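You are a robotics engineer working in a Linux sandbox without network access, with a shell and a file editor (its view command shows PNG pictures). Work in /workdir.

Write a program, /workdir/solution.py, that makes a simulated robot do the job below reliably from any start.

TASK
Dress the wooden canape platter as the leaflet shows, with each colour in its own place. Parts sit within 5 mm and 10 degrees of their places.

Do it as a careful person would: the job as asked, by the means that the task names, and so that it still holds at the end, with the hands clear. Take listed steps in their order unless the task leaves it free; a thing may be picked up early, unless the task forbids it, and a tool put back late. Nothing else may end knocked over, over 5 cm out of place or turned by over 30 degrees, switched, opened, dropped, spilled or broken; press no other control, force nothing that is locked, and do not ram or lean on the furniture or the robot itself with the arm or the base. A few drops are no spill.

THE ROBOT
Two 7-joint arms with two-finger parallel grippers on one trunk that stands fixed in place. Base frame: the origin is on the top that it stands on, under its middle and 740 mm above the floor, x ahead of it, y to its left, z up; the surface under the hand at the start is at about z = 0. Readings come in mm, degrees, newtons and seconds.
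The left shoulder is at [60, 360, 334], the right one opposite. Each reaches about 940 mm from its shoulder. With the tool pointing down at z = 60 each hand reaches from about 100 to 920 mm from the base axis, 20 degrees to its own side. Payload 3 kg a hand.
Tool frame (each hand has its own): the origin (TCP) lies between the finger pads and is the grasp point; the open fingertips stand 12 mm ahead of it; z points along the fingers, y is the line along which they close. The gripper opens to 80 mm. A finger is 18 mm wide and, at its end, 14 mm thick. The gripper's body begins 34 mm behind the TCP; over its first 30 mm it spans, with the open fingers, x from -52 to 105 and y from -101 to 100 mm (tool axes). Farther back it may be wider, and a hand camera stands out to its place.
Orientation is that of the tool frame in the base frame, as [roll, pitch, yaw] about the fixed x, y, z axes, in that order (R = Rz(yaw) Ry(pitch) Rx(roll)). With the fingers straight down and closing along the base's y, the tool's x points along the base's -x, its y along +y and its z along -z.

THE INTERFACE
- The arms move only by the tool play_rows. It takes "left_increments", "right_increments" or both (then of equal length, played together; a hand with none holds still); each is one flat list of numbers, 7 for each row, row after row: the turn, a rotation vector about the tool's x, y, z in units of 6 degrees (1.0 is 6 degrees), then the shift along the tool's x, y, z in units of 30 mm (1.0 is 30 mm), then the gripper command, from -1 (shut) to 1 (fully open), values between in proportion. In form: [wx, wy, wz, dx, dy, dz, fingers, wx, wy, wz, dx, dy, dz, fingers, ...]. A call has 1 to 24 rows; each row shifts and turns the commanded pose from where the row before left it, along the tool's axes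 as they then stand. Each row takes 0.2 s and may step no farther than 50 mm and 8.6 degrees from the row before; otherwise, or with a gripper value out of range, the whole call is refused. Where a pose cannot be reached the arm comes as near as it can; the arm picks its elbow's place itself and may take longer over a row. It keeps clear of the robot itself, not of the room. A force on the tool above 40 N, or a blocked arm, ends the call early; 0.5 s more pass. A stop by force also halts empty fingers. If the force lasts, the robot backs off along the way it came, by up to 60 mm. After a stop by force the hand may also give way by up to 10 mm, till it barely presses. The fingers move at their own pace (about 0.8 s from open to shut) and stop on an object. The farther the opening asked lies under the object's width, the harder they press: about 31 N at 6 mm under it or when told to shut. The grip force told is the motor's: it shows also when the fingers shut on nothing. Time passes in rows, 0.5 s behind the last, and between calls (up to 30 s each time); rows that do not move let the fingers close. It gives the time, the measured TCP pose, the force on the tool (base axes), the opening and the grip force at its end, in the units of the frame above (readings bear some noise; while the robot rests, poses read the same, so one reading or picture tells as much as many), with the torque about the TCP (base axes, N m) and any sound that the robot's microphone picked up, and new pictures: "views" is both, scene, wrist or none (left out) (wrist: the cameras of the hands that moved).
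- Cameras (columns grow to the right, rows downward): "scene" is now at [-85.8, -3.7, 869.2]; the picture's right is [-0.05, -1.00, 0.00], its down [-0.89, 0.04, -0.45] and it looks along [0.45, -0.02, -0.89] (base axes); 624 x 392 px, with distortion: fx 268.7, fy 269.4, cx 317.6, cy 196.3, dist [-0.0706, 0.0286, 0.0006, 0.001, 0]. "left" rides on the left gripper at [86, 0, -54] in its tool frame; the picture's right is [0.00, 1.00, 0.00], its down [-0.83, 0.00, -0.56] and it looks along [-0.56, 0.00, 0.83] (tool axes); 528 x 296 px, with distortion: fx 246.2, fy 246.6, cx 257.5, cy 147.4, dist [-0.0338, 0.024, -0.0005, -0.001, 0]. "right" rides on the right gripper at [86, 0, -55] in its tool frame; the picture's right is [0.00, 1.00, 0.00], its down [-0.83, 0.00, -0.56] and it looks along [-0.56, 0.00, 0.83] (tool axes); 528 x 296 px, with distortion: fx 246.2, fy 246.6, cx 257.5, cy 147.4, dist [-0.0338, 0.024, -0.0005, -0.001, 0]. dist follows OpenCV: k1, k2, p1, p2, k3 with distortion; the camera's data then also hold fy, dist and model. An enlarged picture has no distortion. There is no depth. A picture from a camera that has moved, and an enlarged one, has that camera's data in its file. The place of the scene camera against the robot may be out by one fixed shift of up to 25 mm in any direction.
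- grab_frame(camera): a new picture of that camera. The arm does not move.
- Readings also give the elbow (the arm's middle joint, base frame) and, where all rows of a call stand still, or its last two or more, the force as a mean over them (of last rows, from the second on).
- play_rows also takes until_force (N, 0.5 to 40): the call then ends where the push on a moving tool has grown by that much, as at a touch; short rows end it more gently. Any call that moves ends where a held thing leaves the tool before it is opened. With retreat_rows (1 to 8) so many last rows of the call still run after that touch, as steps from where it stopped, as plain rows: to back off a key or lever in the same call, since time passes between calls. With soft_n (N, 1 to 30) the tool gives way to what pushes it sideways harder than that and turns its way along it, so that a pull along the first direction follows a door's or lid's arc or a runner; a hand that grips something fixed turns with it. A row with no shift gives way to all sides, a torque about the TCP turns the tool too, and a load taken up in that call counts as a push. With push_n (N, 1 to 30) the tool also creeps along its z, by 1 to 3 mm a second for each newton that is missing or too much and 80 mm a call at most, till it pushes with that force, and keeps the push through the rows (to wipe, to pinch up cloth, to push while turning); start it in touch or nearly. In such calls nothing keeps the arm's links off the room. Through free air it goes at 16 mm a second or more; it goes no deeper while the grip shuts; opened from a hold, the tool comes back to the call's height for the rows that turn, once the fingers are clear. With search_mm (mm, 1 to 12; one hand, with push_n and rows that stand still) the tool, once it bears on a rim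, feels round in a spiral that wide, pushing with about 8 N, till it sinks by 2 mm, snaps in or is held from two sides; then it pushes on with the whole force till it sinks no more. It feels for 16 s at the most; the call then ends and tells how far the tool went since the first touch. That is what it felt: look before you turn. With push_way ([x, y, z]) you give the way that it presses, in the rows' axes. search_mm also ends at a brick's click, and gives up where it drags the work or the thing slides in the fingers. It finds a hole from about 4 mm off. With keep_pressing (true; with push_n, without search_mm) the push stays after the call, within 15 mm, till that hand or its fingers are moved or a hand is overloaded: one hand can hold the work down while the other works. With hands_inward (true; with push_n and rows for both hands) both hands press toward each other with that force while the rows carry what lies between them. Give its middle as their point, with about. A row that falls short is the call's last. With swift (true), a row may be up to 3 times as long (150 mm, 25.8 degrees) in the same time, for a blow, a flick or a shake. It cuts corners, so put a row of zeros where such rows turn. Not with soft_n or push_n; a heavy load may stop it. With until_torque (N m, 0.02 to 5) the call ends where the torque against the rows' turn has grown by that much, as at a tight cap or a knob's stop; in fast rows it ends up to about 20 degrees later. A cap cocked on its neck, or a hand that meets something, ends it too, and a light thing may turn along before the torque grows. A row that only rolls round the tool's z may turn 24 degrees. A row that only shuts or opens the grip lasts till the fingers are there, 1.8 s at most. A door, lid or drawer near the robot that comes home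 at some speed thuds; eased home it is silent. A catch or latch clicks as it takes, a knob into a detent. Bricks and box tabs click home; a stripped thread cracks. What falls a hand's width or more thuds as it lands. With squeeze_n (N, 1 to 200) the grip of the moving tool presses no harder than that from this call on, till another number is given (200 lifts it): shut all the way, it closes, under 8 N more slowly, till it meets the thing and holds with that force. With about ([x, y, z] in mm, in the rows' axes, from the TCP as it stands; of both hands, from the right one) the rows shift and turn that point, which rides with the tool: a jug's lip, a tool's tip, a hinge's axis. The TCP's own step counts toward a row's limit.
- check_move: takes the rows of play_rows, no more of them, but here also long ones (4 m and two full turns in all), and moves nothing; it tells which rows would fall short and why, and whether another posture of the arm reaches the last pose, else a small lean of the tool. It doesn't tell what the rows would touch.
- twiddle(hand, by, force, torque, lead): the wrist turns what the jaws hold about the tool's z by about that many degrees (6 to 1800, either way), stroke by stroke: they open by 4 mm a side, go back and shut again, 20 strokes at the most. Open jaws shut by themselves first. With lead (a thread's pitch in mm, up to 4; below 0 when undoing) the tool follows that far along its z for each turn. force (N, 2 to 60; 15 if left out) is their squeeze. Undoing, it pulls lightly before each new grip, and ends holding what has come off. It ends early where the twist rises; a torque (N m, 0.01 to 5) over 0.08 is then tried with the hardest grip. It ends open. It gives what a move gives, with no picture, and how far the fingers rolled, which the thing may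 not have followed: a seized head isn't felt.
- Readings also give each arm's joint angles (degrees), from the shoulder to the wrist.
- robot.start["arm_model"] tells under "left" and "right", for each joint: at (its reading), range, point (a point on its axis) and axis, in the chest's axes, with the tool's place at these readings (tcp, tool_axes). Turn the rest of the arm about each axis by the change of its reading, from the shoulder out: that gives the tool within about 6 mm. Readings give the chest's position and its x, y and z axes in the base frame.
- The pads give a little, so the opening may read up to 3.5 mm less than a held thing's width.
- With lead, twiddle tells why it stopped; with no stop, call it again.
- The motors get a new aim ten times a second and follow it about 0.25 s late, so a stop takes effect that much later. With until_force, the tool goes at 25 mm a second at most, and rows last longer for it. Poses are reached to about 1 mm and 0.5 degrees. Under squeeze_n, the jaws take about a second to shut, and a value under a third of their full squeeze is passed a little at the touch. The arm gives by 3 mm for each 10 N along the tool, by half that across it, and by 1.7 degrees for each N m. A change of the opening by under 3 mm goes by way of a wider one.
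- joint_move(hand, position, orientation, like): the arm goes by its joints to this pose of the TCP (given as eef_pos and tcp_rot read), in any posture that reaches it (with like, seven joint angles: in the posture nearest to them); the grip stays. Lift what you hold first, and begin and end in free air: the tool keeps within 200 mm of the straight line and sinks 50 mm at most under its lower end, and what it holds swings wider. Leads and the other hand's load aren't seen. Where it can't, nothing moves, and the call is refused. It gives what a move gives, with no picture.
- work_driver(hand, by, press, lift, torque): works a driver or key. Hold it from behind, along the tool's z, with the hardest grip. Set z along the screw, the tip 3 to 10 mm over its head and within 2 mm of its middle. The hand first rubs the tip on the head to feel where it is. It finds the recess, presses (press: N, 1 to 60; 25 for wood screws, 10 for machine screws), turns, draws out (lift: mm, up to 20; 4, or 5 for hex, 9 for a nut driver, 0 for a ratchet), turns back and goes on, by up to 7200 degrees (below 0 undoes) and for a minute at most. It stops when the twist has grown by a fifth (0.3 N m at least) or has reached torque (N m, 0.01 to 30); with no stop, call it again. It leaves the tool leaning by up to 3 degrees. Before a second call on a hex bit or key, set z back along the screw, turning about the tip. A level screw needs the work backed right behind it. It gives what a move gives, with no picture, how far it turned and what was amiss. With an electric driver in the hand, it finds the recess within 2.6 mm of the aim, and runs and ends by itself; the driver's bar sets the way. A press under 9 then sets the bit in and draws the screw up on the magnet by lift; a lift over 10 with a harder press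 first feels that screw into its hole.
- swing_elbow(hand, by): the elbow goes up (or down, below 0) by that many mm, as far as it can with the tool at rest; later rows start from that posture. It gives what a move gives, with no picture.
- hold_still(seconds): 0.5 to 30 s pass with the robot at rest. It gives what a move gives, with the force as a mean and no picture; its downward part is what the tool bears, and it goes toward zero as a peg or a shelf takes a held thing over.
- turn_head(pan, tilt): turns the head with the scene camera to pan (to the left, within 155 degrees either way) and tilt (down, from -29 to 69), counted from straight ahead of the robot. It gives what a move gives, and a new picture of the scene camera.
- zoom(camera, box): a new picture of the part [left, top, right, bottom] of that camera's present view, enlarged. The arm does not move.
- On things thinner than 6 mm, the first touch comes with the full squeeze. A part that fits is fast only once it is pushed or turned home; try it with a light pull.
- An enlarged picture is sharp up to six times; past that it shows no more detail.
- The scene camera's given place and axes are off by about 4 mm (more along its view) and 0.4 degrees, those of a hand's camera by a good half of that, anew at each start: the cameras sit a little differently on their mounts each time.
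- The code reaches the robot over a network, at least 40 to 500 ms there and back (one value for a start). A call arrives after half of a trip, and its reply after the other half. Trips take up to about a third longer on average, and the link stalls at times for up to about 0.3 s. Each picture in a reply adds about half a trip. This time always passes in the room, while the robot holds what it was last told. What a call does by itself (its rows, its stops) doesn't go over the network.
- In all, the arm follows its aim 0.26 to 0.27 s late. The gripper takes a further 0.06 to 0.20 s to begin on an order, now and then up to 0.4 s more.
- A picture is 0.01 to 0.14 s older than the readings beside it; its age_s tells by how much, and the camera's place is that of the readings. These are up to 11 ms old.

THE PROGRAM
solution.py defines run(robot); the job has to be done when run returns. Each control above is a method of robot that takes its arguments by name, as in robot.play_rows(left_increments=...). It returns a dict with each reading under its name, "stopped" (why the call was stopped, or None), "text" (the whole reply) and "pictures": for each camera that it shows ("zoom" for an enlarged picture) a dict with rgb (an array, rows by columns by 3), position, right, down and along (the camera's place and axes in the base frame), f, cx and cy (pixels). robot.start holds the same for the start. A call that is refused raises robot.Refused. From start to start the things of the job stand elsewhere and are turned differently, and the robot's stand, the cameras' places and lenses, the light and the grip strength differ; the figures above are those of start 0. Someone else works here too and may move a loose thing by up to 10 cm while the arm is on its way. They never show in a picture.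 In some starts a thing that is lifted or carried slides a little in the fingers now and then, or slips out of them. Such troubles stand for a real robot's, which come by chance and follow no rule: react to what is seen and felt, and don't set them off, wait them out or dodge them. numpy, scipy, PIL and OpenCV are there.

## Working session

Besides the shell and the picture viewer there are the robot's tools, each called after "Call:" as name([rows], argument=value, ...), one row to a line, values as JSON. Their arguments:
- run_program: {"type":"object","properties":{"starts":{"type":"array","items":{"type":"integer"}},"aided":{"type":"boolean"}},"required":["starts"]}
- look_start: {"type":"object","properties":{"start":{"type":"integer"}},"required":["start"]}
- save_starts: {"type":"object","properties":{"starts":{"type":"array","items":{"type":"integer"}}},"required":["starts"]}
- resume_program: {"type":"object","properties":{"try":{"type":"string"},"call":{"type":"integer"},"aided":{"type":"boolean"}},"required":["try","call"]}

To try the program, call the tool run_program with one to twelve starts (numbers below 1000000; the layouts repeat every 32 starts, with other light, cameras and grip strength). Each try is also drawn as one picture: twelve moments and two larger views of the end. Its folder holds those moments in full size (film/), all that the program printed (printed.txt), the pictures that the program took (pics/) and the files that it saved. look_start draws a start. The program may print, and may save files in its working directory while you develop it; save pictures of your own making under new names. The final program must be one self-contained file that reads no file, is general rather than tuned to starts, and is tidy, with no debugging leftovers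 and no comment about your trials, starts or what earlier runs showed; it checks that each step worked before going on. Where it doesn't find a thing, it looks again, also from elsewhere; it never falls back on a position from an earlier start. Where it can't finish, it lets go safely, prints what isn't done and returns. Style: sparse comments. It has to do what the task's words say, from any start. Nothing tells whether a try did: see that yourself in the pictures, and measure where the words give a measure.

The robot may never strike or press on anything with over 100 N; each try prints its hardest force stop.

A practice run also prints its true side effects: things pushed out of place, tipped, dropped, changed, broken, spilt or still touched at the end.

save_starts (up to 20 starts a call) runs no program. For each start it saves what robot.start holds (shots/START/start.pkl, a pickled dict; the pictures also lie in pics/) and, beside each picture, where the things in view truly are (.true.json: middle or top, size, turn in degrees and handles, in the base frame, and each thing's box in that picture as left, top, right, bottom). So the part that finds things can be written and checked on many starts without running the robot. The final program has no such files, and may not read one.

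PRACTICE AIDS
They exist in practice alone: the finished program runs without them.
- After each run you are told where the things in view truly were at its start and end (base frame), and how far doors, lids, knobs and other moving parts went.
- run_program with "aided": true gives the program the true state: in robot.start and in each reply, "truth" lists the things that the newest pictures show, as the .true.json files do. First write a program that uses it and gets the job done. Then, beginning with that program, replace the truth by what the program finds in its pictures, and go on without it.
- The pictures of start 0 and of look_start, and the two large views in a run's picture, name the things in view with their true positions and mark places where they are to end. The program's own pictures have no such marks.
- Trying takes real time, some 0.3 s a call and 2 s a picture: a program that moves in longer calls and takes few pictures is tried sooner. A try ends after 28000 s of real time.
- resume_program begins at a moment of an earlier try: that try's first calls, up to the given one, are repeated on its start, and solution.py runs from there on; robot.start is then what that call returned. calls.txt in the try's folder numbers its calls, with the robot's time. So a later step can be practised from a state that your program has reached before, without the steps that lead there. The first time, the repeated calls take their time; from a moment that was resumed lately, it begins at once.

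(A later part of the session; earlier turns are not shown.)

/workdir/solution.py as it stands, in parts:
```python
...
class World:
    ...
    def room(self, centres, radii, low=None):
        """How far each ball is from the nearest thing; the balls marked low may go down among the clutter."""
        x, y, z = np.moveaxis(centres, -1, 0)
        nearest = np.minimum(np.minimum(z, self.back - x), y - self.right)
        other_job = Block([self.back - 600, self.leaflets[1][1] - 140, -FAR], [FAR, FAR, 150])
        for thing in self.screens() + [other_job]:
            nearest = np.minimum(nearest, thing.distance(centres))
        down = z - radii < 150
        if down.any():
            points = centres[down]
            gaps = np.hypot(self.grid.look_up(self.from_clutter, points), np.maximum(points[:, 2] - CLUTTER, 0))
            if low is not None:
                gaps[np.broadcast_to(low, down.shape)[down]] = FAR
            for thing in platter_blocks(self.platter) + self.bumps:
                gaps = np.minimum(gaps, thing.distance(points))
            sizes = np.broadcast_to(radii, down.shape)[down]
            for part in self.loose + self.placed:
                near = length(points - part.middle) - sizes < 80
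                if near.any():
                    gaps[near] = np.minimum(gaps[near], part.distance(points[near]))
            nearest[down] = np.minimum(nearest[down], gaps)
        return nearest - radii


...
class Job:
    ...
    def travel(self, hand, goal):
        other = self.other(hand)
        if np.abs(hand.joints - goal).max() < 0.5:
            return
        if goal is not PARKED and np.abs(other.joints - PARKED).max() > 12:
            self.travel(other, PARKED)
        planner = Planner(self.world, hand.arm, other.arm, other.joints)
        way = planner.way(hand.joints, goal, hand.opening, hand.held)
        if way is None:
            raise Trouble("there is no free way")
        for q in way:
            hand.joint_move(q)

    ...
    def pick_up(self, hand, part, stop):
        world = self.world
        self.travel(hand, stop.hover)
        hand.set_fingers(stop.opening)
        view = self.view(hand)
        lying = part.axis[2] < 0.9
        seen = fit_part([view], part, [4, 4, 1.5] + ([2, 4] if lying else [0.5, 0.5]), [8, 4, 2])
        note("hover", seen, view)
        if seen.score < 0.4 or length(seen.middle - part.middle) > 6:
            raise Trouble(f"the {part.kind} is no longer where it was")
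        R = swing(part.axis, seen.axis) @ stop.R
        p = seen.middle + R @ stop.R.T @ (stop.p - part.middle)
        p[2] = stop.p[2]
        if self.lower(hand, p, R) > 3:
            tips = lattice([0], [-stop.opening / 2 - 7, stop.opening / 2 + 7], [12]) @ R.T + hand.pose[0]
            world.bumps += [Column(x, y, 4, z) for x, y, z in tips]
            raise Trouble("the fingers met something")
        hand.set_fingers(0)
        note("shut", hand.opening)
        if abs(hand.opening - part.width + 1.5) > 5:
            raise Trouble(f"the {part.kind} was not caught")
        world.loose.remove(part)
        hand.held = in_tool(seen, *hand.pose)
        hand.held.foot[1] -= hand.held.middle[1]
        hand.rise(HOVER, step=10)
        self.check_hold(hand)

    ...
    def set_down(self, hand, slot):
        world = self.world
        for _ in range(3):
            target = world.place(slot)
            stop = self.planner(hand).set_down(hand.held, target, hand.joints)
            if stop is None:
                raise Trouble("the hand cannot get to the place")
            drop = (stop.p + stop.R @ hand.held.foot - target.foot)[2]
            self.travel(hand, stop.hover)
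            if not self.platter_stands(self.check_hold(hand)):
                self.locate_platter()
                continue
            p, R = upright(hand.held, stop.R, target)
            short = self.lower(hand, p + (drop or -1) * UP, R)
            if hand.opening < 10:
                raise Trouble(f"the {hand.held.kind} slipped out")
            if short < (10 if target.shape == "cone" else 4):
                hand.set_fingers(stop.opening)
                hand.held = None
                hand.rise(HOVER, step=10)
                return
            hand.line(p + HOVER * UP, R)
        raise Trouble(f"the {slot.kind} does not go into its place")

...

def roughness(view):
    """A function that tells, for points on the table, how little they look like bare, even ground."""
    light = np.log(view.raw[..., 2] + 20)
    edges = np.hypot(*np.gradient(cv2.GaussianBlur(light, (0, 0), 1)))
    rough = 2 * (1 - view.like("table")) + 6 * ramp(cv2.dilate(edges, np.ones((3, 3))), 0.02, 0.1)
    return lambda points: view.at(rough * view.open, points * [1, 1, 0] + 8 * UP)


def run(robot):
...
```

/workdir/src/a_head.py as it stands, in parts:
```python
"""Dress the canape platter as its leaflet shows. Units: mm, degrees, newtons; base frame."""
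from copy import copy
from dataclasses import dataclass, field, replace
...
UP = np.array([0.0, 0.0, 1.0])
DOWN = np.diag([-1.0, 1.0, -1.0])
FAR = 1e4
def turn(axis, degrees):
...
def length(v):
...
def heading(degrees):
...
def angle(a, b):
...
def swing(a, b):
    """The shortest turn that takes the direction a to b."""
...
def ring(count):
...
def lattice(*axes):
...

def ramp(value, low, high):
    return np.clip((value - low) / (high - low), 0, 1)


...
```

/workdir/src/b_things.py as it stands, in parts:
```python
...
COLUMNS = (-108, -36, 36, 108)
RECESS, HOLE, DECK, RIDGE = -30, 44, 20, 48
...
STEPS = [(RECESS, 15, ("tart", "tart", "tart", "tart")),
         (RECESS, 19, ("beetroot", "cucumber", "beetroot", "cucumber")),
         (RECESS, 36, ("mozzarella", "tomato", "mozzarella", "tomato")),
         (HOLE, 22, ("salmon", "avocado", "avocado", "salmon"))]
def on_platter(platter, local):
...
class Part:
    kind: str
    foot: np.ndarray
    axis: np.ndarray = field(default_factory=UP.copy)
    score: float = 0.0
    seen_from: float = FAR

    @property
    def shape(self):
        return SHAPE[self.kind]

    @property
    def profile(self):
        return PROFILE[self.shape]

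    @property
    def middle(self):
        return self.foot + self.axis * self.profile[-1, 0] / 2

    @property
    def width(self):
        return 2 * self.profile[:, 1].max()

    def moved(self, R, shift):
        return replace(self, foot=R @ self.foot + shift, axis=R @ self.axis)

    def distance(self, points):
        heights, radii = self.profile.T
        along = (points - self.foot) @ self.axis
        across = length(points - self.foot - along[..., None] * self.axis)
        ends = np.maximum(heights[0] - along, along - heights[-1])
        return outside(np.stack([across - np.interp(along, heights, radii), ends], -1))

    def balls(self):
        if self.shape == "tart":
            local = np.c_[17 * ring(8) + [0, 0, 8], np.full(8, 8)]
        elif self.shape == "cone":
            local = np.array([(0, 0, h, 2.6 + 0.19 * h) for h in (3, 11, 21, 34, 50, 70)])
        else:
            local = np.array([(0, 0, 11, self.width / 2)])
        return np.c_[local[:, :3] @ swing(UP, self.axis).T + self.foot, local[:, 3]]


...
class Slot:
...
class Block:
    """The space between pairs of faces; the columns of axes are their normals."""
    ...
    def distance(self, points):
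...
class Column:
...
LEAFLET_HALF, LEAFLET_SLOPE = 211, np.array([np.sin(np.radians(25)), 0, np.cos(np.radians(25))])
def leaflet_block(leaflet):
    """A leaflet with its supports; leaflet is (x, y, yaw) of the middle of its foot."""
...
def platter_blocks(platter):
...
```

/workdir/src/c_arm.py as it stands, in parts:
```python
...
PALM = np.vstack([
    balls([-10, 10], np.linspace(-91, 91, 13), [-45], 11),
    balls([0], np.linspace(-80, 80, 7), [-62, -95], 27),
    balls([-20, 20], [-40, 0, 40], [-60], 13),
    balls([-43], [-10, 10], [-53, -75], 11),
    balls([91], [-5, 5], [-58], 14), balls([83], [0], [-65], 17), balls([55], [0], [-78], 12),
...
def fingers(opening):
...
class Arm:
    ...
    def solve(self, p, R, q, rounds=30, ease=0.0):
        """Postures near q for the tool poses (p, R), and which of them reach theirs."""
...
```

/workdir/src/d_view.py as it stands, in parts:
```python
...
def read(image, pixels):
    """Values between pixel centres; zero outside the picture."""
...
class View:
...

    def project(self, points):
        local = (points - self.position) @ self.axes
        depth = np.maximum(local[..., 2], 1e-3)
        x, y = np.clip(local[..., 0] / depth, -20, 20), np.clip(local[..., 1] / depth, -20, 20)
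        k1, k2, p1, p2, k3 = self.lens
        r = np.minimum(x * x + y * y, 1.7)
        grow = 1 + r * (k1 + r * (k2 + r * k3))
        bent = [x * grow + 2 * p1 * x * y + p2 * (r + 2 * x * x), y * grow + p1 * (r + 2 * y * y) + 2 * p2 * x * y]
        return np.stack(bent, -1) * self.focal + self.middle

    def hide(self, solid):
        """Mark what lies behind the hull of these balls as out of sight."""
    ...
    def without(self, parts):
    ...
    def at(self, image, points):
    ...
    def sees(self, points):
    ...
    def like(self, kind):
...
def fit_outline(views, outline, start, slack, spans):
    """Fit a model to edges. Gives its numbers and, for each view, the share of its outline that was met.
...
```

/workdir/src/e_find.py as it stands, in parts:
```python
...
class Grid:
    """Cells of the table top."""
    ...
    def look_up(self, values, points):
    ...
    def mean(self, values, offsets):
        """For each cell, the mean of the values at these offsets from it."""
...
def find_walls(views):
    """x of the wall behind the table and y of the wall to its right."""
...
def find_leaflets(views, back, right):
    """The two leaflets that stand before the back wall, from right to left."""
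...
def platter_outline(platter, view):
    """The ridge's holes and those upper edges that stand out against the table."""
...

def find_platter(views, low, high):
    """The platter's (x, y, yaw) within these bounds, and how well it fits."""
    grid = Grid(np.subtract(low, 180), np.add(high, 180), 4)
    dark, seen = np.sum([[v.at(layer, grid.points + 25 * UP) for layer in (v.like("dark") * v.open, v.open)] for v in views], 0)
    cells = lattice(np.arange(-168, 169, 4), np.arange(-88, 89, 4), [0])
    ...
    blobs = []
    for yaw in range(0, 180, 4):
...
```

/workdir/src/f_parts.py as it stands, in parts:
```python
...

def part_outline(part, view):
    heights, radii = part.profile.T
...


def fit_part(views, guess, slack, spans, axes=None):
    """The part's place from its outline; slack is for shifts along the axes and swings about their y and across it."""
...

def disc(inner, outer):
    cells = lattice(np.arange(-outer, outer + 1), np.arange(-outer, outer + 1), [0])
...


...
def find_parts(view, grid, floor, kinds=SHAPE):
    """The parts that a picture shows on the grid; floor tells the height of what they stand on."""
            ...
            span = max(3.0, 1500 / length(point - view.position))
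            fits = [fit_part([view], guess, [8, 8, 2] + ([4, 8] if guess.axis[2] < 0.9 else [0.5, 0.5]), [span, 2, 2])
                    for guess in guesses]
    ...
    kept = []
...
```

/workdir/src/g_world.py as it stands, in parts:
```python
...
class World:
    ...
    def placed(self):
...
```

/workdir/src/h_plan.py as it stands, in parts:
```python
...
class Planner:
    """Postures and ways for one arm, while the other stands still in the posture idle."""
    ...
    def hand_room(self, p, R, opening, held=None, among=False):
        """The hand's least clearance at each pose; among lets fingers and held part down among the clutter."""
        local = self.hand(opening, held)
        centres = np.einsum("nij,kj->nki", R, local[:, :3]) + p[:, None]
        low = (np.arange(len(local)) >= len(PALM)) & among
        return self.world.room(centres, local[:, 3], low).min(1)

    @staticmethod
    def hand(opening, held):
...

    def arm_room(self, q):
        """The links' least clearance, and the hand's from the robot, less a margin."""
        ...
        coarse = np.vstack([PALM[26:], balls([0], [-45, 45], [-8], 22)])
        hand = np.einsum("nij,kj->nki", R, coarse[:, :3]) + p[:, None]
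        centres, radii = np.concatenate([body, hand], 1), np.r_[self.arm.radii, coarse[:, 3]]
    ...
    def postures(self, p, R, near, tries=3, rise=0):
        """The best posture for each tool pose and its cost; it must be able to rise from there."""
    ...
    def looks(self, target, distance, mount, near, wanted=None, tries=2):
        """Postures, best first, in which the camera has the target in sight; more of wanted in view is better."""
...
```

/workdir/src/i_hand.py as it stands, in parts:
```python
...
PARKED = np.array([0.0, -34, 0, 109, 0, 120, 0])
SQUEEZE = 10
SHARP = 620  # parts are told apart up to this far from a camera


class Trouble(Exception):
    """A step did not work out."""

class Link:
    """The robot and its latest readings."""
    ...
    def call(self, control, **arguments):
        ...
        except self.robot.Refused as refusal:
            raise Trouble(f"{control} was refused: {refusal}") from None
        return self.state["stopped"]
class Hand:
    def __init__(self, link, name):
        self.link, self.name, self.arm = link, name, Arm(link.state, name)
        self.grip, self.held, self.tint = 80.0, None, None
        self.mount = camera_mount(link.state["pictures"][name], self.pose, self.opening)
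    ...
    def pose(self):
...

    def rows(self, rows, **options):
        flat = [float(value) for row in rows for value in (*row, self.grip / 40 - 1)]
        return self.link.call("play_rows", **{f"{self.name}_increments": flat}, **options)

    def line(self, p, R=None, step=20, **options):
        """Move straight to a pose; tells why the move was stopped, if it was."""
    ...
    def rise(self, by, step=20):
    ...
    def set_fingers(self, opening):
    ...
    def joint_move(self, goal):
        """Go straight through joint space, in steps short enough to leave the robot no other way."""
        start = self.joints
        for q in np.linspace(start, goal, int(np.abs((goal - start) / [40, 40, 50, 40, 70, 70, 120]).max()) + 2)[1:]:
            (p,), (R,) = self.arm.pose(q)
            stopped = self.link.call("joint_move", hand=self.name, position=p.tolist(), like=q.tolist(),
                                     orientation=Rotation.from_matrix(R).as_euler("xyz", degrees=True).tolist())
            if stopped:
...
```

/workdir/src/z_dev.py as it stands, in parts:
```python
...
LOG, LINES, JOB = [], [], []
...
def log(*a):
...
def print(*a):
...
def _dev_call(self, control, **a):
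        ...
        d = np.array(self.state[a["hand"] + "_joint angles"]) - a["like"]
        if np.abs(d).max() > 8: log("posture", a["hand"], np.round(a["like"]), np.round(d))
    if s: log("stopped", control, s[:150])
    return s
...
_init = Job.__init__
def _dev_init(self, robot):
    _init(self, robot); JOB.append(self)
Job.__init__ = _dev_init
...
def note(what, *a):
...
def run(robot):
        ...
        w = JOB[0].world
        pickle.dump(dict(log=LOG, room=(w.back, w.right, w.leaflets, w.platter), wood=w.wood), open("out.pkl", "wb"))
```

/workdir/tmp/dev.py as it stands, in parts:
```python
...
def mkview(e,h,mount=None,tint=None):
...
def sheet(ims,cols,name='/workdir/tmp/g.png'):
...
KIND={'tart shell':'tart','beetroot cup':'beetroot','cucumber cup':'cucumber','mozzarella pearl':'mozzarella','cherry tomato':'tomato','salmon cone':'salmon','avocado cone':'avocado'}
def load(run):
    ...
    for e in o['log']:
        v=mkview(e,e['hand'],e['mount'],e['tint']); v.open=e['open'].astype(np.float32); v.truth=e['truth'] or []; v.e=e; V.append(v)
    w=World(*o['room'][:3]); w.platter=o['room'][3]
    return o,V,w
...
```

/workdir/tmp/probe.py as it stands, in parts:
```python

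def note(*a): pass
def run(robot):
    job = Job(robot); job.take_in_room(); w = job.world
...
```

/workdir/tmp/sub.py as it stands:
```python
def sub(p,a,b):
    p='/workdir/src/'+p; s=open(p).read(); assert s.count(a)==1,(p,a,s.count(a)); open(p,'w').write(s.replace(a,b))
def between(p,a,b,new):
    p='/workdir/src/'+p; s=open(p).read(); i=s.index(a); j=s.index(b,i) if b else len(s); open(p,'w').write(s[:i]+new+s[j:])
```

```bash
cd /workdir; cat > tmp/t.py <<'E'
exec(open('/workdir/tmp/dev.py').read())
rng=np.random.default_rng(0); A=[];B=[]; H={}
def stat(v,pl):
    (P,T,I,_),=platter_outline(pl,v); ok=T.any(1)&v.sees(P+4*(I-P))&v.sees(P-4*(I-P))
    li=v.raw[...,2]+10; r=v.at(li,P-4*(I-P))/np.maximum(v.at(li,P+4*(I-P)),1)
    return ok.sum(),ramp(r[ok],1.05,1.35).mean() if ok.any() else 0
for run in sorted(glob.glob('/workdir/runs/012_*')):
    o=pickle.load(open(run+'/out.pkl','rb')); pl=o['room'][3]; placed=[]
    for e in o['log']:
        N={n[0]:Part(*n[1:]) for n in e['notes']}
        if 'placed' in N: placed.append(N['placed'])
        if 'held' not in N: continue
        v=mkview(e,e['hand'],e['mount'],e['tint']); g=N['prior']; R=v.tool[1]
        f=fit_part([v],g,[3,.5,3,3,1],[10,5,3],R)
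        T=[t for t in e['truth'] or [] if KIND.get(t['name'])==g.kind and length(g.middle-t['centre'])<9]
        if T: H.setdefault(g.kind,[]).append(np.r_[(f.foot-g.foot)@R,(f.middle-T[0]['centre'])@R,angle(f.axis,g.axis),f.score])
        if platter_blocks(pl)[0].distance(g.foot*[1,1,0])>0: continue
        v.open=e['open'].astype(np.float32); v=v.without(placed+[g]); A.append(stat(v,pl))
        for _ in range(10): B.append(stat(v,pl+np.r_[rng.uniform(15,100)*heading(rng.uniform(0,360))[:2],rng.normal(0,5)]))
A,B=np.array(A),np.array(B)
print(len(A),np.percentile(A[:,0],[0,5,50]),np.percentile(A[:,1],[0,2,5,10,50]),np.percentile(B[B[:,0]>=6,1],[50,90,95,98,100]),(B[:,0]<6).mean())
for k,a in H.items(): a=np.array(a); print(k,len(a),a.mean(0),a.std(0),np.percentile(a[:,-1],[0,10]))
E
python tmp/t.py
```

```text
129 [ 3.  10.4 31. ] [0.11 0.17 0.26 0.64 0.88] [0.18 0.38 0.46 0.59 0.97] 0.08914728682170543
tart 33 [-1.33 -0.05 -0.27 -0.45  0.05  0.84  1.06  0.95] [0.68 0.11 0.73 0.73 0.34 0.57 0.51 0.06] [0.73 0.86]
beetroot 16 [-0.3  -0.07 -1.08 -0.68  0.14  0.65  0.38  0.97] [0.6  0.12 0.84 0.59 0.37 0.43 0.2  0.05] [0.85 0.89]
cucumber 17 [-0.99 -0.05  0.33  0.54  0.04 -0.08  0.37  0.98] [0.52 0.07 0.48 0.47 0.21 0.52 0.22 0.03] [0.9  0.94]
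mozzarella 60 [ 1.4   0.   -0.86  2.5   0.03 -1.9   0.34  0.7 ] [1.34 0.11 1.44 1.27 0.42 1.3  0.24 0.22] [0.26 0.42]
tomato 47 [-0.7  -0.    0.05 -1.06 -0.02  1.    0.33  0.59] [1.33 0.14 1.21 1.39 0.42 1.47 0.24 0.28] [0.1  0.24]
salmon 8 [ 1.31 -0.37 -0.84  0.94 -0.1   0.17  1.05  0.68] [1.45 0.73 0.95 1.42 0.32 1.35 0.44 0.18] [0.39 0.47]
avocado 14 [-0.4   0.35 -0.29 -0.32  0.11  0.97  0.93  0.65] [1.03 0.67 2.42 1.61 0.43 1.71 0.61 0.25] [0.11 0.4 ]
```

```bash
cd /workdir; cat > src/g_world.py <<'E'


# ---------------------------------------------------------------- what stands in the way

TRAY, CLUTTER = 12, 42  # the heights allowed for trays and for whatever else stands about
STAND = [Block([-105, y - 105, -FAR], [45, y + 105, 140]) for y in (-360, 360)]
STAND += [Column(60, y, radius, top) for y in (-360, 360) for radius, top in ((100, 150), (75, 334))]
STAND += [Column(-25, 0, 78, 40), Block([-95, -32, -FAR], [62, 32, 120]), Block([-120, -45, -FAR], [0, 45, FAR])]
STAND_HULLS = [balls([-100, 60], [y - 95, y + 95], [0, 60], 0) for y in (-360, 360)]
STAND_HULLS += [np.r_[balls([60], [y], [0], 76), balls([60], [y], [160, 260, 334], 66)] for y in (-360, 360)]
STAND_HULLS += [balls([-60], [0], np.arange(0, 900, 60), 36), balls([-60, 35], [0], [100], 30)]


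class World:
    def __init__(self, back, right, leaflets, platter):
        self.back, self.right, self.leaflets, self.platter = back, right, leaflets, platter
        self.loose, self.blocked = [], []
        self.slots = [Slot(kind, (x, y, z)) for y, z, kinds in STEPS for x, kind in zip(COLUMNS, kinds)]
        self.grid = Grid((back - 900, right), (back, right + 1300), 4)
        self.wood = self.from_tray = self.from_clutter = np.zeros(self.grid.points.shape[:2], np.float32)
        self.doubt = np.full(self.wood.shape, FAR)

    def place(self, slot):
        return Part(slot.kind, on_platter(self.platter, slot.local))

    def stack(self, slot):
        """The slots of the same place on the platter, from the bottom up."""
        return [other for other in self.slots if other.local[:2] == slot.local[:2]]

    @property
    def placed(self):
        return [self.place(slot) for slot in self.slots if slot.filled]

    def lacking(self):
        """The kinds of which fewer parts are known than are still needed."""
        needed = [slot.kind for slot in self.slots if not slot.filled]
        return {kind for kind in needed if needed.count(kind) > sum(part.kind == kind for part in self.loose)}

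    def screens(self):
        return STAND + [leaflet_block(leaflet) for leaflet in self.leaflets]

    def hulls(self):
        """The tall things that block the view, each as a few balls."""
        corners = [np.array([0, side * LEAFLET_HALF, 0]) + edge * step for side in (-1, 1)
                   for edge in (296 * LEAFLET_SLOPE, np.array([193, 0, 0])) for step in np.linspace(0, 1, 5)]
        return STAND_HULLS + [np.c_[on_platter(leaflet, corners), np.zeros(len(corners))] for leaflet in self.leaflets]

    def floor(self, point):
        on_deck = platter_blocks(self.platter)[0].distance(point * [1, 1, 0]) < -5
        return DECK - 2.0 if on_deck else 1.0

    def take_stock(self, view):
        """Bring the loose parts up to date with what this picture shows."""
        grid = Grid(np.maximum(view.position[:2] - 520, self.grid.low),
                    np.minimum(view.position[:2] + 520, self.grid.points[-1, -1, :2]), 2.5)
        view = view.without(self.placed)
        found = [part for part in find_parts(view, grid, self.floor) if part.seen_from < SHARP]
        for old in list(self.loose):
            near = length(old.middle - view.position) < max(1.2 * old.seen_from, 380)
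            twins = [new for new in found if new.kind == old.kind and old.distance(new.middle) < 10]
            if near and view.sees(old.balls()[:, None, :3] + (6 if twins else 20) * ring(6)).all():
                self.loose.remove(old)
            else:
                found = [new for new in found if new not in twins]
        self.loose += found
        self.note_table(view)

    def note_table(self, view):
        """Map the bare table; each cell keeps what the steepest and nearest recent picture showed."""
        view, cells = view.without(self.loose + self.placed), self.grid.points
        doubt = 0.02 * length(cells - view.position) + 30 * length((cells - view.position)[..., :2]) / view.position[2]
        better = view.sees(cells) & (doubt < self.doubt)
        self.wood = np.where(better, view.at(view.like("table"), cells), self.wood)
        self.doubt = np.where(better, doubt, self.doubt + 0.3)
        covered = (self.wood < 0.5) & (platter_blocks(self.platter)[0].distance(cells) > 8)
        known, trays = (covered & (self.doubt < FAR)).astype(np.float32), np.zeros_like(covered)
        for yaw in range(0, 90, 5):
            square = lattice(*[np.arange(-64, 65, 2)] * 2, [0]) @ turn("z", yaw)
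            trays |= self.grid.mean((self.grid.mean(known, square) > 0.97).astype(np.float32), square) > 1e-4
        for part in self.loose:
            near = length(cells - part.middle) < 90
            covered[near] &= part.distance(cells[near] + part.middle[2] * UP) > 6
        clutter = ndimage.binary_opening(covered & ~trays, np.ones((3, 3)))
        self.from_tray, self.from_clutter = (
            (ndimage.distance_transform_edt(~mask) * self.grid.step - 2).astype(np.float32) for mask in (trays, clutter))

    def from_low(self, points, plan, height):
        return np.hypot(self.grid.look_up(plan, points), np.maximum(points[..., 2] - height, 0))

    def room(self, centres, radii, among=None):
        """How far each ball is from the nearest thing; those marked among may go down into trays and clutter."""
        x, y, z = np.moveaxis(centres, -1, 0)
        nearest = np.minimum(np.minimum(z, self.back - x), y - self.right)
        other_job = Block([self.back - 600, self.leaflets[1][1] - 140, -FAR], [FAR, FAR, 150])
        for thing in self.screens() + [other_job]:
            nearest = np.minimum(nearest, thing.distance(centres))
        down = z - radii < 150
        if down.any():
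            points = centres[down]
            gaps = np.minimum(self.from_low(points, self.from_tray, TRAY), self.from_low(points, self.from_clutter, CLUTTER))
            if among is not None:
                gaps[np.broadcast_to(among, down.shape)[down]] = FAR
            for thing in platter_blocks(self.platter):
                gaps = np.minimum(gaps, thing.distance(points))
            sizes = np.broadcast_to(radii, down.shape)[down]
            for part in self.loose + self.placed:
                near = length(points - part.middle) - sizes < 80
                if near.any():
                    gaps[near] = np.minimum(gaps[near], part.distance(points[near]))
            nearest[down] = np.minimum(nearest[down], gaps)
        return nearest - radii
E
cat > src/h_q_grasp.py <<'E'


# ---------------------------------------------------------------- planning a pick and a set-down

HOVER = 65
PAD = 3  # the middle of the pads lies this far ahead of the TCP
TURNS = turn("z", np.arange(0, 360, 10)[:, None])
DETOUR = 14  # the cost of putting a part aside and taking it up anew


@dataclass(order=True)
class Hold:
    """How the fingers take a part: the tool's tilt from its axis, and where the middle of the pads lies."""
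    cost: float
    tilt: float
    height: float
    shift: float = 0
    skew: float = 0


@dataclass
class Stop:
    """A pose down among the things, and the posture that hovers over it."""
    cost: float
    p: np.ndarray
    R: np.ndarray
    opening: float
    hover: np.ndarray
    direct: bool = True


def holds(part):
    """The ways to hold a part, best first."""
    if part.shape == "cone":
        if not part.lying:
            return [Hold(abs(tilt) / 20, tilt, 64) for tilt in (0, 15, -15, -30, 35, -45, 50)]
        return sorted(Hold(abs(abs(tilt) - 55) / 30 + (tilt > 0) + abs(height - 56) / 7 + abs(skew) / 4, tilt, height, 0, skew)
                      for tilt in (-50, -35, 35, 50, 65, 80, 95, -80) for height in (56, 48, 62)
                      for skew in (0, 9, -9, 25, -25, 45, -45) if height == 56 or abs(skew) < 10)
    lowest, found = {"tart": 7, "cup": 14, "ball": 6}[part.shape], []
    for tilt in (-40, -46, 50) if part.lying else (0, 14, -14, -26, 28, 42, -31, 53):
        sine, cosine = np.sin(np.radians(tilt)), np.cos(np.radians(tilt))
        for shift in (0,) if part.lying else (0, 4.5, -4.5):
            under = min((9 - shift * sine) / cosine, (9 + shift * cosine * np.sign(sine)) / max(abs(sine), 0.1))
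            found.append(Hold((tilt / 22) ** 2 + 0.6 * abs(shift), tilt, lowest + under, shift))
    return sorted(found + [Hold(6, tilt, 10) for tilt in (90, 65, 115) if part.lying])


def in_tool(part, p, R):
    return part.moved(R.T, -R.T @ p)


class Handler(Planner):
    def cramp(self, p, R, opening):
        """The cost of the straight way down to each pose; infinite where the hand would touch something."""
        cost = np.zeros(len(p))
        for was, axes in self.world.blocked:
            cost[(length(p - was) < 20) & (np.abs(R[:, :, 1] @ axes[:, 1]) > 0.95) & (R[:, :, 2] @ axes[:, 2] > 0.98)] = 12
        tight = np.zeros(len(p))
        for lift in (0, 7, 20, 35, 50):
            free = np.isfinite(tight)
            room = self.hand_room(p[free] + lift * UP, R[free], opening, among=True)
            tight[free] = np.maximum(tight[free], np.where(room > 0.5, 5 * np.exp(-room / 4) * (lift > 0), np.inf))
        local = fingers(opening)
        room = self.world.from_low(carried(local[:, :3], p, R), self.world.from_clutter, CLUTTER) - local[:, 3]
        return cost + tight + 3 * ramp(room.min(1), 8, 2) + 14 * ramp(room, 2, -3).max(1)

    def best_stop(self, p, R, openings, costs, near):
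        free = np.flatnonzero(np.isfinite(costs))
        if not len(free):
            return None
        q, cost = self.postures(p[free], R[free], near, tries=max(3, 24 // len(free)), rise=HOVER)
        cost += costs[free]
        k, j = cost.argmin(), free[cost.argmin()]
        if np.isinf(cost[k]):
            return None
        hover = self.arm.solve(p[j:j + 1] + HOVER * UP, R[j:j + 1], q[k:k + 1], 8)[0][0]
        return Stop(cost[k], p[j], R[j], openings[j], hover)

    def pick_up(self, part, hold, near, rough=None):
        """The best pose for one hold; rough tells how uneven the ground looks at given points."""
        frames = swing(UP, part.axis) @ TURNS
        R = frames @ turn("x", hold.skew) @ turn("y", hold.tilt) @ DOWN
        p = part.foot + hold.height * part.axis + hold.shift * frames[:, :, 0] - PAD * R[:, :, 2]
        steep = (R[:, 2, 2] < -0.55) & (np.abs(R[:, 2, 1]) < 0.36)
        p, R = p[steep], R[steep]
        tips = carried(lattice([-9, 9], [-part.width / 2 - 12, part.width / 2 + 12], [12]), p, R)
        p = p + np.maximum(max(part.bottom, 0) + 2.5 - tips[..., 2].min(1), 0)[:, None] * UP
        openings = np.minimum(part.width + np.array([24, 15, 9]) + 0.7 * abs(hold.skew), 80)
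        costs = np.array([self.cramp(p, R, opening) for opening in openings]) + 10 * R[:, 2, 1] ** 2
        for cost, opening in zip(costs, openings if rough and len(p) else ()):
            across = opening / 2 + np.array([0, 5, 10, 15])
            cost += rough(carried(lattice([-9, -3, 3, 9], np.r_[across, -across], [12]), p, R)).mean(1)
        return self.best_stop(p, R, openings[costs.argmin(0)], costs.min(0), near)

    def set_down(self, held, R, middle, near):
        """The best pose, turned from R in plan, that puts the held part's middle there or as little above as can be."""
        R, opening = TURNS @ R, held.width + 11
        p, costs = middle - R @ held.middle, np.full(len(R), np.inf)
        for drop in (0, 1, 2, 3, 4.5):
            left = np.isinf(costs)
            p[left, 2] = (middle - R[left] @ held.middle)[:, 2] + drop
            costs[left] = self.cramp(p[left], R[left], opening) + (drop / 2) ** 2
        return self.best_stop(p, R, np.full(len(R), opening), costs, near)

    def transfer(self, part, target, near, rough=None):
        """The best stop for picking up a part that is meant for target, with the cost of the whole way; or None."""
        best = None
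        for hold in holds(part):
            if best and hold.cost + 2.5 > best.cost:
                break
            first = self.pick_up(part, hold, near, rough)
            if first is None or (best and hold.cost + first.cost + 1 > best.cost):
                continue
            held = in_tool(part, first.p, first.R)
            second = abs(hold.skew) < 10 and self.set_down(held, swing(held.axis, UP), target.middle, first.hover)
            first.direct = bool(second) and second.cost < DETOUR
            first.cost += hold.cost + (second.cost if first.direct else DETOUR)
            if best is None or first.cost < best.cost:
                best = first
        return best

    def aside(self, held, R, near):
        """A stop that puts the held part on bare table, well clear of everything and not far from the platter."""
        world, spots = self.world, self.world.grid.points[::3, ::3].reshape(-1, 3)
        part = held.moved(R, np.zeros(3))
        clear = np.minimum(world.room(spots + 12 * UP, 0, floor=False), 100)
        worth = clear - 0.12 * length(spots - [*world.platter[:2], 0]) - 0.3 * np.maximum(240 - spots[:, 0], 0)
        for _ in range(8):
            k = worth.argmax()
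            stop = clear[k] > length(part.middle - part.foot) + 22 and self.set_down(
                held, R, spots[k] + (part.middle[2] - part.bottom) * UP, near)
            if stop:
                return stop
            worth[length(spots - spots[k]) < 70] = -FAR
        raise Trouble("there is no free spot on the table")
E
python - <<'E'
exec(open('tmp/sub.py').read())
sub('g_world.py','def room(self, centres, radii, among=None):','def room(self, centres, radii, among=None, floor=True):')
sub('g_world.py','np.minimum(np.minimum(z, self.back - x), y - self.right)','np.minimum(np.minimum(z if floor else FAR, self.back - x), y - self.right)')
sub('a_head.py','''def ramp(''','''def carried(points, p, R):
    """Where points of the tool lie at each of its poses."""
    return np.einsum("nij,kj->nki", R, points) + p[:, None]


def ramp(''')
sub('h_plan.py','''        centres = np.einsum("nij,kj->nki", R, local[:, :3]) + p[:, None]
        low = (np.arange(len(local)) >= len(PALM)) & among
        return self.world.room(centres, local[:, 3], low).min(1)''','''        among = (np.arange(len(local)) >= len(PALM)) & among
        return self.world.room(carried(local[:, :3], p, R), local[:, 3], among).min(1)''')
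sub('h_plan.py','np.einsum("nij,kj->nki", R, coarse[:, :3]) + p[:, None]','carried(coarse[:, :3], p, R)')
sub('h_plan.py','''        local = self.hand(opening, held)
''','''        local = np.vstack([PALM + [0, 0, 0, 1.5], fingers(opening)] + ([held.balls()] if held else []))
''')
between('h_plan.py','    @staticmethod','    def arm_room','')
sub('h_plan.py','among lets fingers and held part down among the clutter','among lets the fingers down into trays and clutter')
sub('b_things.py','''    def moved(self''','''    @property
    def lying(self):
        return self.axis[2] < 0.8

    @property
    def bottom(self):
        heights, radii = self.profile.T
        return (self.foot[2] + heights * self.axis[2] - radii * length(self.axis[:2])).min()

    def moved(self''')
sub('b_things.py','''    def balls(self):
        if self.shape == "tart":''','''    def balls(self):
        """The part's bulk as rows of (x, y, z, radius)."""
        if self.shape == "tart":''')
sub('f_parts.py','if guess.axis[2] < 0.9 else','if guess.lying else')
sub('i_hand.py','SHARP = 620  # parts are told apart up to this far from a camera\n','')
sub('f_parts.py','def part_outline','SHARP = 620  # parts are told apart up to this far from a camera\n\n\ndef part_outline')
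sub('e_find.py','''def find_platter(''','''def platter_shows(view, platter):
    """Whether the picture has the platter's edges where they are expected."""
    (points, tangents, inward, _), = platter_outline(platter, view)
    inner, outer = (points + k * (inward - points) for k in (4, -4))
    seen = tangents.any(1) & view.sees(inner) & view.sees(outer)
    light = view.raw[..., 2] + 10
    return seen.sum() > 5 and ramp(view.at(light, outer[seen]) / view.at(light, inner[seen]), 1.05, 1.35).mean() > 0.55


def find_platter(''')
sub('f_parts.py','''def disc(''','''def roughness(view):
    """A function that tells, for points over the table, how much of an edge the picture has there."""
    edges = np.hypot(*np.gradient(cv2.GaussianBlur(np.log(view.raw[..., 2] + 20), (0, 0), 1)))
    rough = 6 * ramp(cv2.dilate(edges, np.ones((3, 3))), 0.02, 0.1) * view.open
    return lambda points: view.at(rough, points * [1, 1, 0] + 8 * UP)


def disc(''')
E
cat > src/j_job.py <<'E'


# ---------------------------------------------------------------- getting about

class Scout:
    """Brings the hands and their cameras to where they are needed; one arm works while the other is parked."""

    def __init__(self, robot):
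        self.link = Link(robot)
        self.hands = [Hand(self.link, name) for name in ("left", "right")]
        self.world = None

    def other(self, hand):
        return self.hands[1 - self.hands.index(hand)]

    def planner(self, hand):
        return Handler(self.world, hand.arm, self.other(hand).arm, PARKED)

    def change_cost(self, hand):
        return 0 if self.other(hand).parked else 1.5

    def travel(self, hand, goal):
        other = self.other(hand)
        if goal is not PARKED and not other.parked:
            self.travel(other, PARKED)
        way = Planner(self.world, hand.arm, other.arm, other.joints).way(hand.joints, goal, hand.opening, hand.held)
        if way is None:
            raise Trouble("there is no free way")
        for q in way:
            hand.joint_move(q)

    def view(self, hand):
        """A picture of the table, less what the arms, the tall things and the held part hide of it."""
        view = hand.view()
        for solid in self.world.hulls():
            view.hide(solid)
        for each in self.hands:
            body = np.c_[each.arm.body(each.joints)[0], each.arm.radii + 5]
            for k in range(len(body) - (4 if each is hand else 1)):
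                view.hide(body[k:k + 2])
        return view.without([hand.load] if hand.held else [])

    def look(self, target, distance, hands=None, wanted=None):
        """A picture of the target by whichever hand gets it most easily."""
        for tries, scale in ((2, 1), (6, 1.3), (6, 1.8)):
            options = [(cost + self.change_cost(hand), hand, q) for hand in hands or self.hands for cost, q
                       in self.planner(hand).looks(target, distance * scale, hand.mount, hand.joints, wanted, tries)]
            for _, hand, q in sorted(options, key=lambda option: option[0])[:3]:
                try:
                    self.travel(hand, q)
                except NoWay:
                    continue
                if not hand.held:
                    hand.set_fingers(80)
                return self.view(hand)
        raise NoWay("no camera can be brought over that place")

    def take_in_room(self):
        for hand in self.hands:
            hand.set_fingers(80)
            hand.rise(max(480 - hand.pose[0][2], 0), step=35)
            hand.joint_move(PARKED)
        views = [hand.view() for hand in self.hands]
        back, right = find_walls(views)
        leaflets = find_leaflets(views, back, right)
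        platter, _ = find_platter(views, (back - 640, right + 250), (leaflets[0][0] - 60, right + 950))
        self.world = world = World(back, right, leaflets, platter)
        for view in views:
            for solid in world.hulls():
                view.hide(solid)
            world.note_table(view)

    def locate_platter(self, hands=None):
        """Find the platter's place anew from above; tells how far it has moved, and gives the last picture."""
        world, before = self.world, self.world.platter
        for reach, distance in ((130, 290), (300, 450), (500, 560)):
            corners = on_platter(world.platter, lattice(np.linspace(-150, 150, 7), [-70, 70], [DECK]))
            views = []
            for group in hands or [self.hands]:
                with suppress(NoWay):
                    views.append(self.look(corners.mean(0), distance, group, corners))
            if not views:
                continue
            bare = [view.without(world.loose + world.placed) for view in views]
            platter, shares = fit_outline(bare, platter_outline, world.platter, [5, 5, 2], [6, 3, 2])
            if shares.min() < 0.6 or not platter_shows(bare[-1], platter):
                platter, share = find_platter(views, world.platter[:2] - reach, world.platter[:2] + reach)
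                note("platter found anew", platter, share, shares)
                if share < 0.5:
                    continue
            moved = length(on_platter(platter, [(-108, 0, 0), (108, 0, 0)]) - on_platter(before, [(-108, 0, 0), (108, 0, 0)])).max()
            note("platter", platter, shares, moved)
            if hands or moved > 2.5:
                world.platter = platter
            for view in views:
                world.note_table(view)
            return moved, views[-1]
        raise Trouble("the platter is not to be found")

    def search(self, enough, around=None):
        """Look over the table until enough() holds: first around a given point, then the most hidden part."""
        world = self.world
        grid = Grid((world.back - 880, world.right + 30), (world.back - 30, world.right + 1250), 20)
        cells = grid.points + 12 * UP
        unseen = np.min([screen.distance(cells) for screen in world.screens()], 0) > 0
        likely = Block([world.back - 760, world.right + 110, -FAR], [FAR, world.right + 1080, FAR]).distance(cells) < 0
        weight = 0.15 + likely + (0 if around is None else 10 * (length(cells - around) < 200))
        while unseen.any() and not enough():
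            crowd = ndimage.gaussian_filter(unseen * weight, 5, mode="constant") * unseen
            target = cells.reshape(-1, 3)[crowd.argmax()]
            with suppress(NoWay):
                view = self.look(target, 420, wanted=cells[unseen & (weight > 0.3 * crowd.max())])
                world.take_stock(view)
                in_sight = view.at(cv2.erode(view.open, np.ones((15, 15)), borderValue=0), cells) > 0.99
                unseen &= ~(in_sight & (length(cells - view.position) < SHARP))
            unseen &= length(cells - target) > 50
E
cat > src/k_work.py <<'E'


# ---------------------------------------------------------------- the job

class Job(Scout):
    def __init__(self, robot):
        super().__init__(robot)
        self.failed_at, self.lost_at = [], None

    def failures(self, part):
        return sum(length(part.middle - place) < 25 for place in self.failed_at)

    def plan(self, part, target, hands, rough=None):
        """The hand that best brings the part to target, and its stop; no stop if none can take it up."""
        options = [(hand, self.planner(hand).transfer(part, target, hand.joints, rough)) for hand in hands]
        return min(options, key=lambda option: option[1].cost + self.change_cost(option[0]) if option[1] else FAR)

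    def fetch(self, target):
        """Pick up a part for the target. Gives the hand, and whether its hold will do for setting the part there."""
        world = self.world

        def candidates():
            return [part for part in world.loose if part.kind == target.kind]

        self.search(lambda: any(self.failures(part) < 3 for part in candidates()), self.lost_at)
        if not candidates():
            raise Trouble(f"no {target.kind} is to be found")
        part = min(candidates(), key=lambda part: (self.failures(part), length(part.middle - target.middle)))
        place = self.lost_at = part.middle
        self.failed_at.append(place)
        hand, stop = self.plan(part, target, self.hands)
        view = self.look(place, 250, [hand] if stop else None)
        self.settle_leaflets(view, place)
        world.take_stock(view)
        part = min(candidates(), key=lambda part: length(part.middle - place), default=None)
        if part is None or length(part.middle - place) > 130:
            raise Trouble(f"the {target.kind} has gone from its place")
        hand, stop = self.plan(part, target, [hand], roughness(view))
        if stop is None or stop.cost > 9:
            hand, stop = self.plan(part, target, self.hands, roughness(view))
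        if stop is None:
            raise Trouble(f"no hand can take up the {target.kind}")
        note("plan", part.kind, hand.name, part.middle, round(stop.cost, 1), stop.direct, stop.R[:, 2].round(2) * 100, round(stop.opening))
        self.pick_up(hand, part, stop)
        return hand, stop.direct

    def settle_leaflets(self, view, place):
        """Refine the place of a leaflet that stands near the work."""
        world = self.world
        for k, leaflet in enumerate(world.leaflets):
            if leaflet_block(leaflet).distance(place) < 140:
                bare = copy(view)
                bare.open = view.unmasked
                bare = bare.without(world.loose)
                fitted, (share,) = fit_outline([bare], leaflet_outline, leaflet, [0.5, 0.5, 0.08], [5, 3, 2])
                note("leaflet", k, leaflet, fitted - leaflet, share)
                if share > 0.5:
                    world.leaflets[k] = fitted

    def lower(self, hand, p, R):
        """Go straight down to a pose, feeling for a touch; tells how far above it the hand stopped."""
        hand.line(p + max(hand.pose[0][2] - p[2], 8) * UP, R)
        touch = hand.line(p + 8 * UP, R, step=5, until_force=3)
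        if not touch:
            hand.line(p + 7 * UP, R)
            touch = hand.line(p, R, step=1, until_force=3)
        miss = hand.pose[0] - p
        note("lowered", miss, bool(touch))
        return miss[2] if length(miss[:2]) < 3 else HOVER

    def pick_up(self, hand, part, stop):
        world = self.world
        self.travel(hand, stop.hover)
        hand.set_fingers(stop.opening)
        view = hand.view()
        seen = fit_part([view], part, [4, 4, 1.5] + ([1, 4] if part.lying else [0.5, 0.5]), [8, 4, 2])
        note("hover", seen, view)
        if seen.score < 0.3 or length(seen.middle - part.middle) > 6:
            world.loose.remove(part)
            raise Trouble(f"the {part.kind} is no longer where it was")
        R = swing(part.axis, seen.axis) @ stop.R
        p = seen.middle + R @ stop.R.T @ (stop.p - part.middle)
        p[2] = max(p[2], stop.p[2] - 1)
        short = self.lower(hand, p, R)
        if short > 3.5:
            world.blocked.append((stop.p, stop.R))
            hand.line(p + HOVER * UP, R)
            raise Trouble(f"the fingers do not get down to the {part.kind}")
        hand.set_fingers(0)
        world.loose.remove(part)
        note("shut", hand.opening)
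        if not part.width - 9 < hand.opening < part.width + 5:
            hand.set_fingers(stop.opening)
            hand.rise(HOVER)
            raise Trouble(f"the {part.kind} was not caught")
        hand.held = in_tool(seen, *hand.pose)
        hand.held.foot[1] -= (hand.held.foot - hand.held.axis * (hand.held.foot @ hand.held.axis))[1]
        hand.rise(HOVER, step=10)

    def check_hold(self, hand):
        """Look how the part sits in the fingers. Gives the picture, and whether the part has slid."""
        view, expected = hand.view(), hand.load
        swings = [6, 2] if expected.shape == "cone" else [4, 0.5]
        seen = fit_part([view], expected, [3, 0.5, 3, *swings], [14, 6, 3], hand.pose[1])
        note("held", seen, view, hand)
        slid = seen.score > 0.35 and length(seen.foot - expected.foot) > (3.5 if seen.shape == "ball" else 2.5)
        if slid:
            hand.held = in_tool(seen, *hand.pose)
        return view.without([hand.load]), slid

    def release(self, hand, stop):
        hand.held = None
        hand.set_fingers(stop.opening)
        hand.rise(HOVER, step=10)

    def put_aside(self, hand, R):
        """Lay the held part on a free spot of the table, leaning as it does with the tool at R."""
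        stop = self.planner(hand).aside(hand.held, R, hand.joints)
        note("aside", stop.p)
        self.travel(hand, stop.hover)
        self.lower(hand, stop.p - 2 * UP, stop.R)
        self.world.loose.append(hand.load)
        self.release(hand, stop)

    def set_down(self, hand, slot):
        world, sure = self.world, False
        for _ in range(5):
            target = world.place(slot)
            stop = self.planner(hand).set_down(hand.held, swing(hand.held.axis, UP), target.middle, hand.joints)
            if stop is None:
                break
            drop = (stop.p + stop.R @ hand.held.middle - target.middle)[2]
            self.travel(hand, stop.hover)
            view, slid = self.check_hold(hand)
            if slid:
                continue
            if not sure and not platter_shows(view.without(world.placed + world.loose), world.platter):
                sure = self.locate_platter()[0] < 2.5
                continue
            short = self.lower(hand, stop.p - (0 if drop > 0.1 else 1) * UP, stop.R)
            if short < (10 if target.shape == "cone" else 4):
                return self.release(hand, stop)
            hand.line(stop.p + HOVER * UP, stop.R)
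            self.locate_platter()
        raise Trouble(f"the {slot.kind} does not go into its place")

    def judge(self, slot, view, tolerance):
        """Mark a slot as filled if the picture shows its part in place; a part that sits badly counts as loose."""
        target = self.world.place(slot)
        seen = fit_part([view], target, [3, 3, 1.5, 4, 4], [8, 4, 2])
        note("placed", seen, view, target)
        there = seen.score > 0.3
        slot.filled = there and length(seen.middle - target.middle) < tolerance and angle(seen.axis, UP) < 8
        if there and not slot.filled:
            self.world.loose.append(seen)
        return slot.filled

    def fill(self, slot):
        hand, direct = self.fetch(self.world.place(slot))
        if direct:
            self.set_down(hand, slot)
            if not self.judge(slot, hand.view(), 3.8):
                raise Trouble(f"the {slot.kind} does not sit in its place")
        else:
            self.put_aside(hand, hand.pose[1])

    def recover(self):
        """After a mishap, bring the hands clear and empty."""
        for hand in self.hands:
            if hand.held and hand.opening < 10:
                self.lost_at, hand.held = hand.pose[0] * [1, 1, 0], None
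            if hand.held:
                self.put_aside(hand, swing(hand.load.axis, UP) @ hand.pose[1] if hand.held.shape != "cone" else hand.taken)

    def inspect(self):
        """Check the uppermost part of every place from above."""
        world = self.world
        _, view = self.locate_platter()
        for slot in reversed(world.slots):
            stack = world.stack(slot)
            if slot.filled and not any(above.filled for above in stack[stack.index(slot) + 1:]):
                self.judge(slot, view, 5)

    def due(self):
        """The empty slots that have all they need under them."""
        world = self.world
        return [slot for slot in world.slots
                if not slot.filled and all(under.filled for under in world.stack(slot)[:world.stack(slot).index(slot)])]

    def dress(self):
        self.take_in_room()
        self.locate_platter([[hand] for hand in self.hands])
        self.search(lambda: not self.world.lacking())
        note("stock", self.world)
        tries = dict.fromkeys(self.world.slots, 0)
        while due := [slot for slot in self.due() if tries[slot] < 6]:
            slot = due[0]
            tries[slot] += 1
            try:
                self.fill(slot)
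            except Trouble as trouble:
                print(trouble)
                self.recover()
            if slot.filled and slot.local[0] == COLUMNS[-1]:
                self.inspect()


def run(robot):
    job = Job(robot)
    job.dress()
    for hand in job.hands:
        job.travel(hand, PARKED)
    print("missing:", [slot.kind for slot in job.world.slots if not slot.filled])
E
python - <<'E'
exec(open('tmp/sub.py').read())
sub('a_head.py','from copy','from contextlib import suppress\nfrom copy')
sub('i_hand.py','''class Link:''','''class NoWay(Trouble):
    """The arm cannot get there; nothing has happened."""


class Link:''')
sub('i_hand.py','raise Trouble(f"{control} was','raise NoWay(f"{control} was')
sub('j_job.py','raise Trouble("there is no free way")','raise NoWay("there is no free way")')
sub('i_hand.py','''    def rows(self, rows, **options):
        flat = [float(value) for row in rows for value in (*row, self.grip / 40 - 1)]
        return self.link.call("play_rows", **{f"{self.name}_increments": flat}, **options)
''','''    @property
    def parked(self):
        return length(self.pose[0] - self.arm.pose(PARKED)[0][0]) < 15

    @property
    def load(self):
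        """The held part in the base frame."""
        p, R = self.pose
        return self.held.moved(R, p)

    def move(self, control, **arguments):
        stopped = self.link.call(control, **arguments)
        if self.held and (self.opening < 10 or "left the tool" in (stopped or "")):
            kind, self.held = self.held.kind, None
            raise Slipped(f"the {kind} slipped out of the fingers", self.pose[0])
        return stopped

    def rows(self, rows, **options):
        flat = [float(value) for row in rows for value in (*row, self.grip / 40 - 1)]
        return self.move("play_rows", **{f"{self.name}_increments": flat}, **options)
''')
sub('i_hand.py','''class Link:''','''class Slipped(Trouble):
    def __init__(self, text, place):
        super().__init__(text)
        self.place = place * [1, 1, 0]


class Link:''')
sub('i_hand.py','''            stopped = self.link.call("joint_move", hand=self.name, position=p.tolist(), like=q.tolist(),
                                     orientation''','''            stopped = self.move("joint_move", hand=self.name, position=p.tolist(), like=q.tolist(),
                                orientation''')
sub('i_hand.py','''        start = self.joints
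''','''        start = self.joints
        if np.abs(goal - start).max() < 0.3:
            return
''')
sub('i_hand.py','self.grip, self.held, self.tint = 80.0, None, None','self.grip, self.held, self.taken, self.tint = 80.0, None, None, None')
sub('k_work.py','''        hand.held = in_tool(seen, *hand.pose)
        hand.held.foot[1]''','''        hand.held, hand.taken = in_tool(seen, *hand.pose), R
        hand.held.foot[1]''')
between('k_work.py','    def recover(self):','    def inspect','''    def recover(self, trouble):
        """After a mishap, get the hands empty and clear, and see what the platter holds."""
        for hand in self.hands:
            if hand.held:
                self.put_aside(hand, hand.taken)
        if isinstance(trouble, Slipped):
            self.lost_at = trouble.place
            for hand in self.hands:
                if hand.pose[0][2] < 80:
                    hand.rise(HOVER)
            self.inspect()

''')
sub('k_work.py','self.recover()','self.recover(trouble)')
sub('k_work.py','self.put_aside(hand, hand.pose[1])','self.put_aside(hand, hand.taken)')
sub('d_view.py','''
    def project(self''','''        self.unmasked = self.open.copy()

    def project(self''')
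s=open('src/z_dev.py').read()
s=s.replace("def _dev_init(self, robot):\n    _init(self, robot); JOB.append(self)","def _dev_init(self, robot):\n    _init(self, robot); JOB.append(self)")
s=s.replace('if s: log("stopped", control, s[:150])','if s and "as was asked" not in s: log("stopped", control, s[:150])\n    if "short" in self.state["text"]: log("short", control, [l for l in self.state["text"].split("\\n") if "short" in l][0][:200])')
s=s.replace("wood=w.wood)","wood=w.wood, trays=w.from_tray, clutter=w.from_clutter)").replace("> 8: log(\"posture\"","> 8 and abs(d[0] + d[2]) + np.abs(d[3:]).max() > 8: log(\"posture\"")
open('src/z_dev.py','w').write(s)
s=open('tmp/dev.py').read().replace("w=World(*o['room'][:3]); w.platter=o['room'][3]","w=World(*o['room'])").replace("v.open=e['open'].astype(np.float32); v.truth","v.open=e['open'].astype(np.float32); v.truth")+"def note(*a): pass\n"
open('tmp/dev.py','w').write(s)
E
./build.sh dev; cat > tmp/t.py <<'E'
exec(open('/workdir/tmp/dev.py').read())
ims=[]
for run in sys.argv[1:]:
    o,V,w=load(run); t0=time.time()
    for v in V[:2]: w.note_table(v)
    t1=time.time()
    for v in V[2:10]: w.take_stock(v)
    im=np.dstack([(w.from_clutter<0)*255,(w.from_tray<0)*255,w.wood*120]).astype(np.uint8)
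    for p in w.loose:
        for b in p.balls(): c=(b[:2]-w.grid.low)/4; cv2.circle(im,(int(c[1]),int(c[0])),int(b[3]/4),(255,255,255),-1)
    ims.append(cv2.resize(im[::-1,::-1],None,fx=1.6,fy=1.6,interpolation=cv2.INTER_NEAREST)); print(run,w.lacking(),len(w.loose),(t1-t0)/2)
sheet(ims,3)
E
python tmp/t.py 012_start0 012_start2 012_start5 012_start7 010_start1 010_start14
```

```text
1592 solution.py
012_start0 set() 16 0.45687031745910645
012_start2 set() 16 0.40627968311309814
012_start5 {'tart'} 15 0.6571263074874878
012_start7 set() 16 0.6418766975402832
010_start1 set() 16 0.49970543384552
010_start14 set() 16 0.48449933528900146
```

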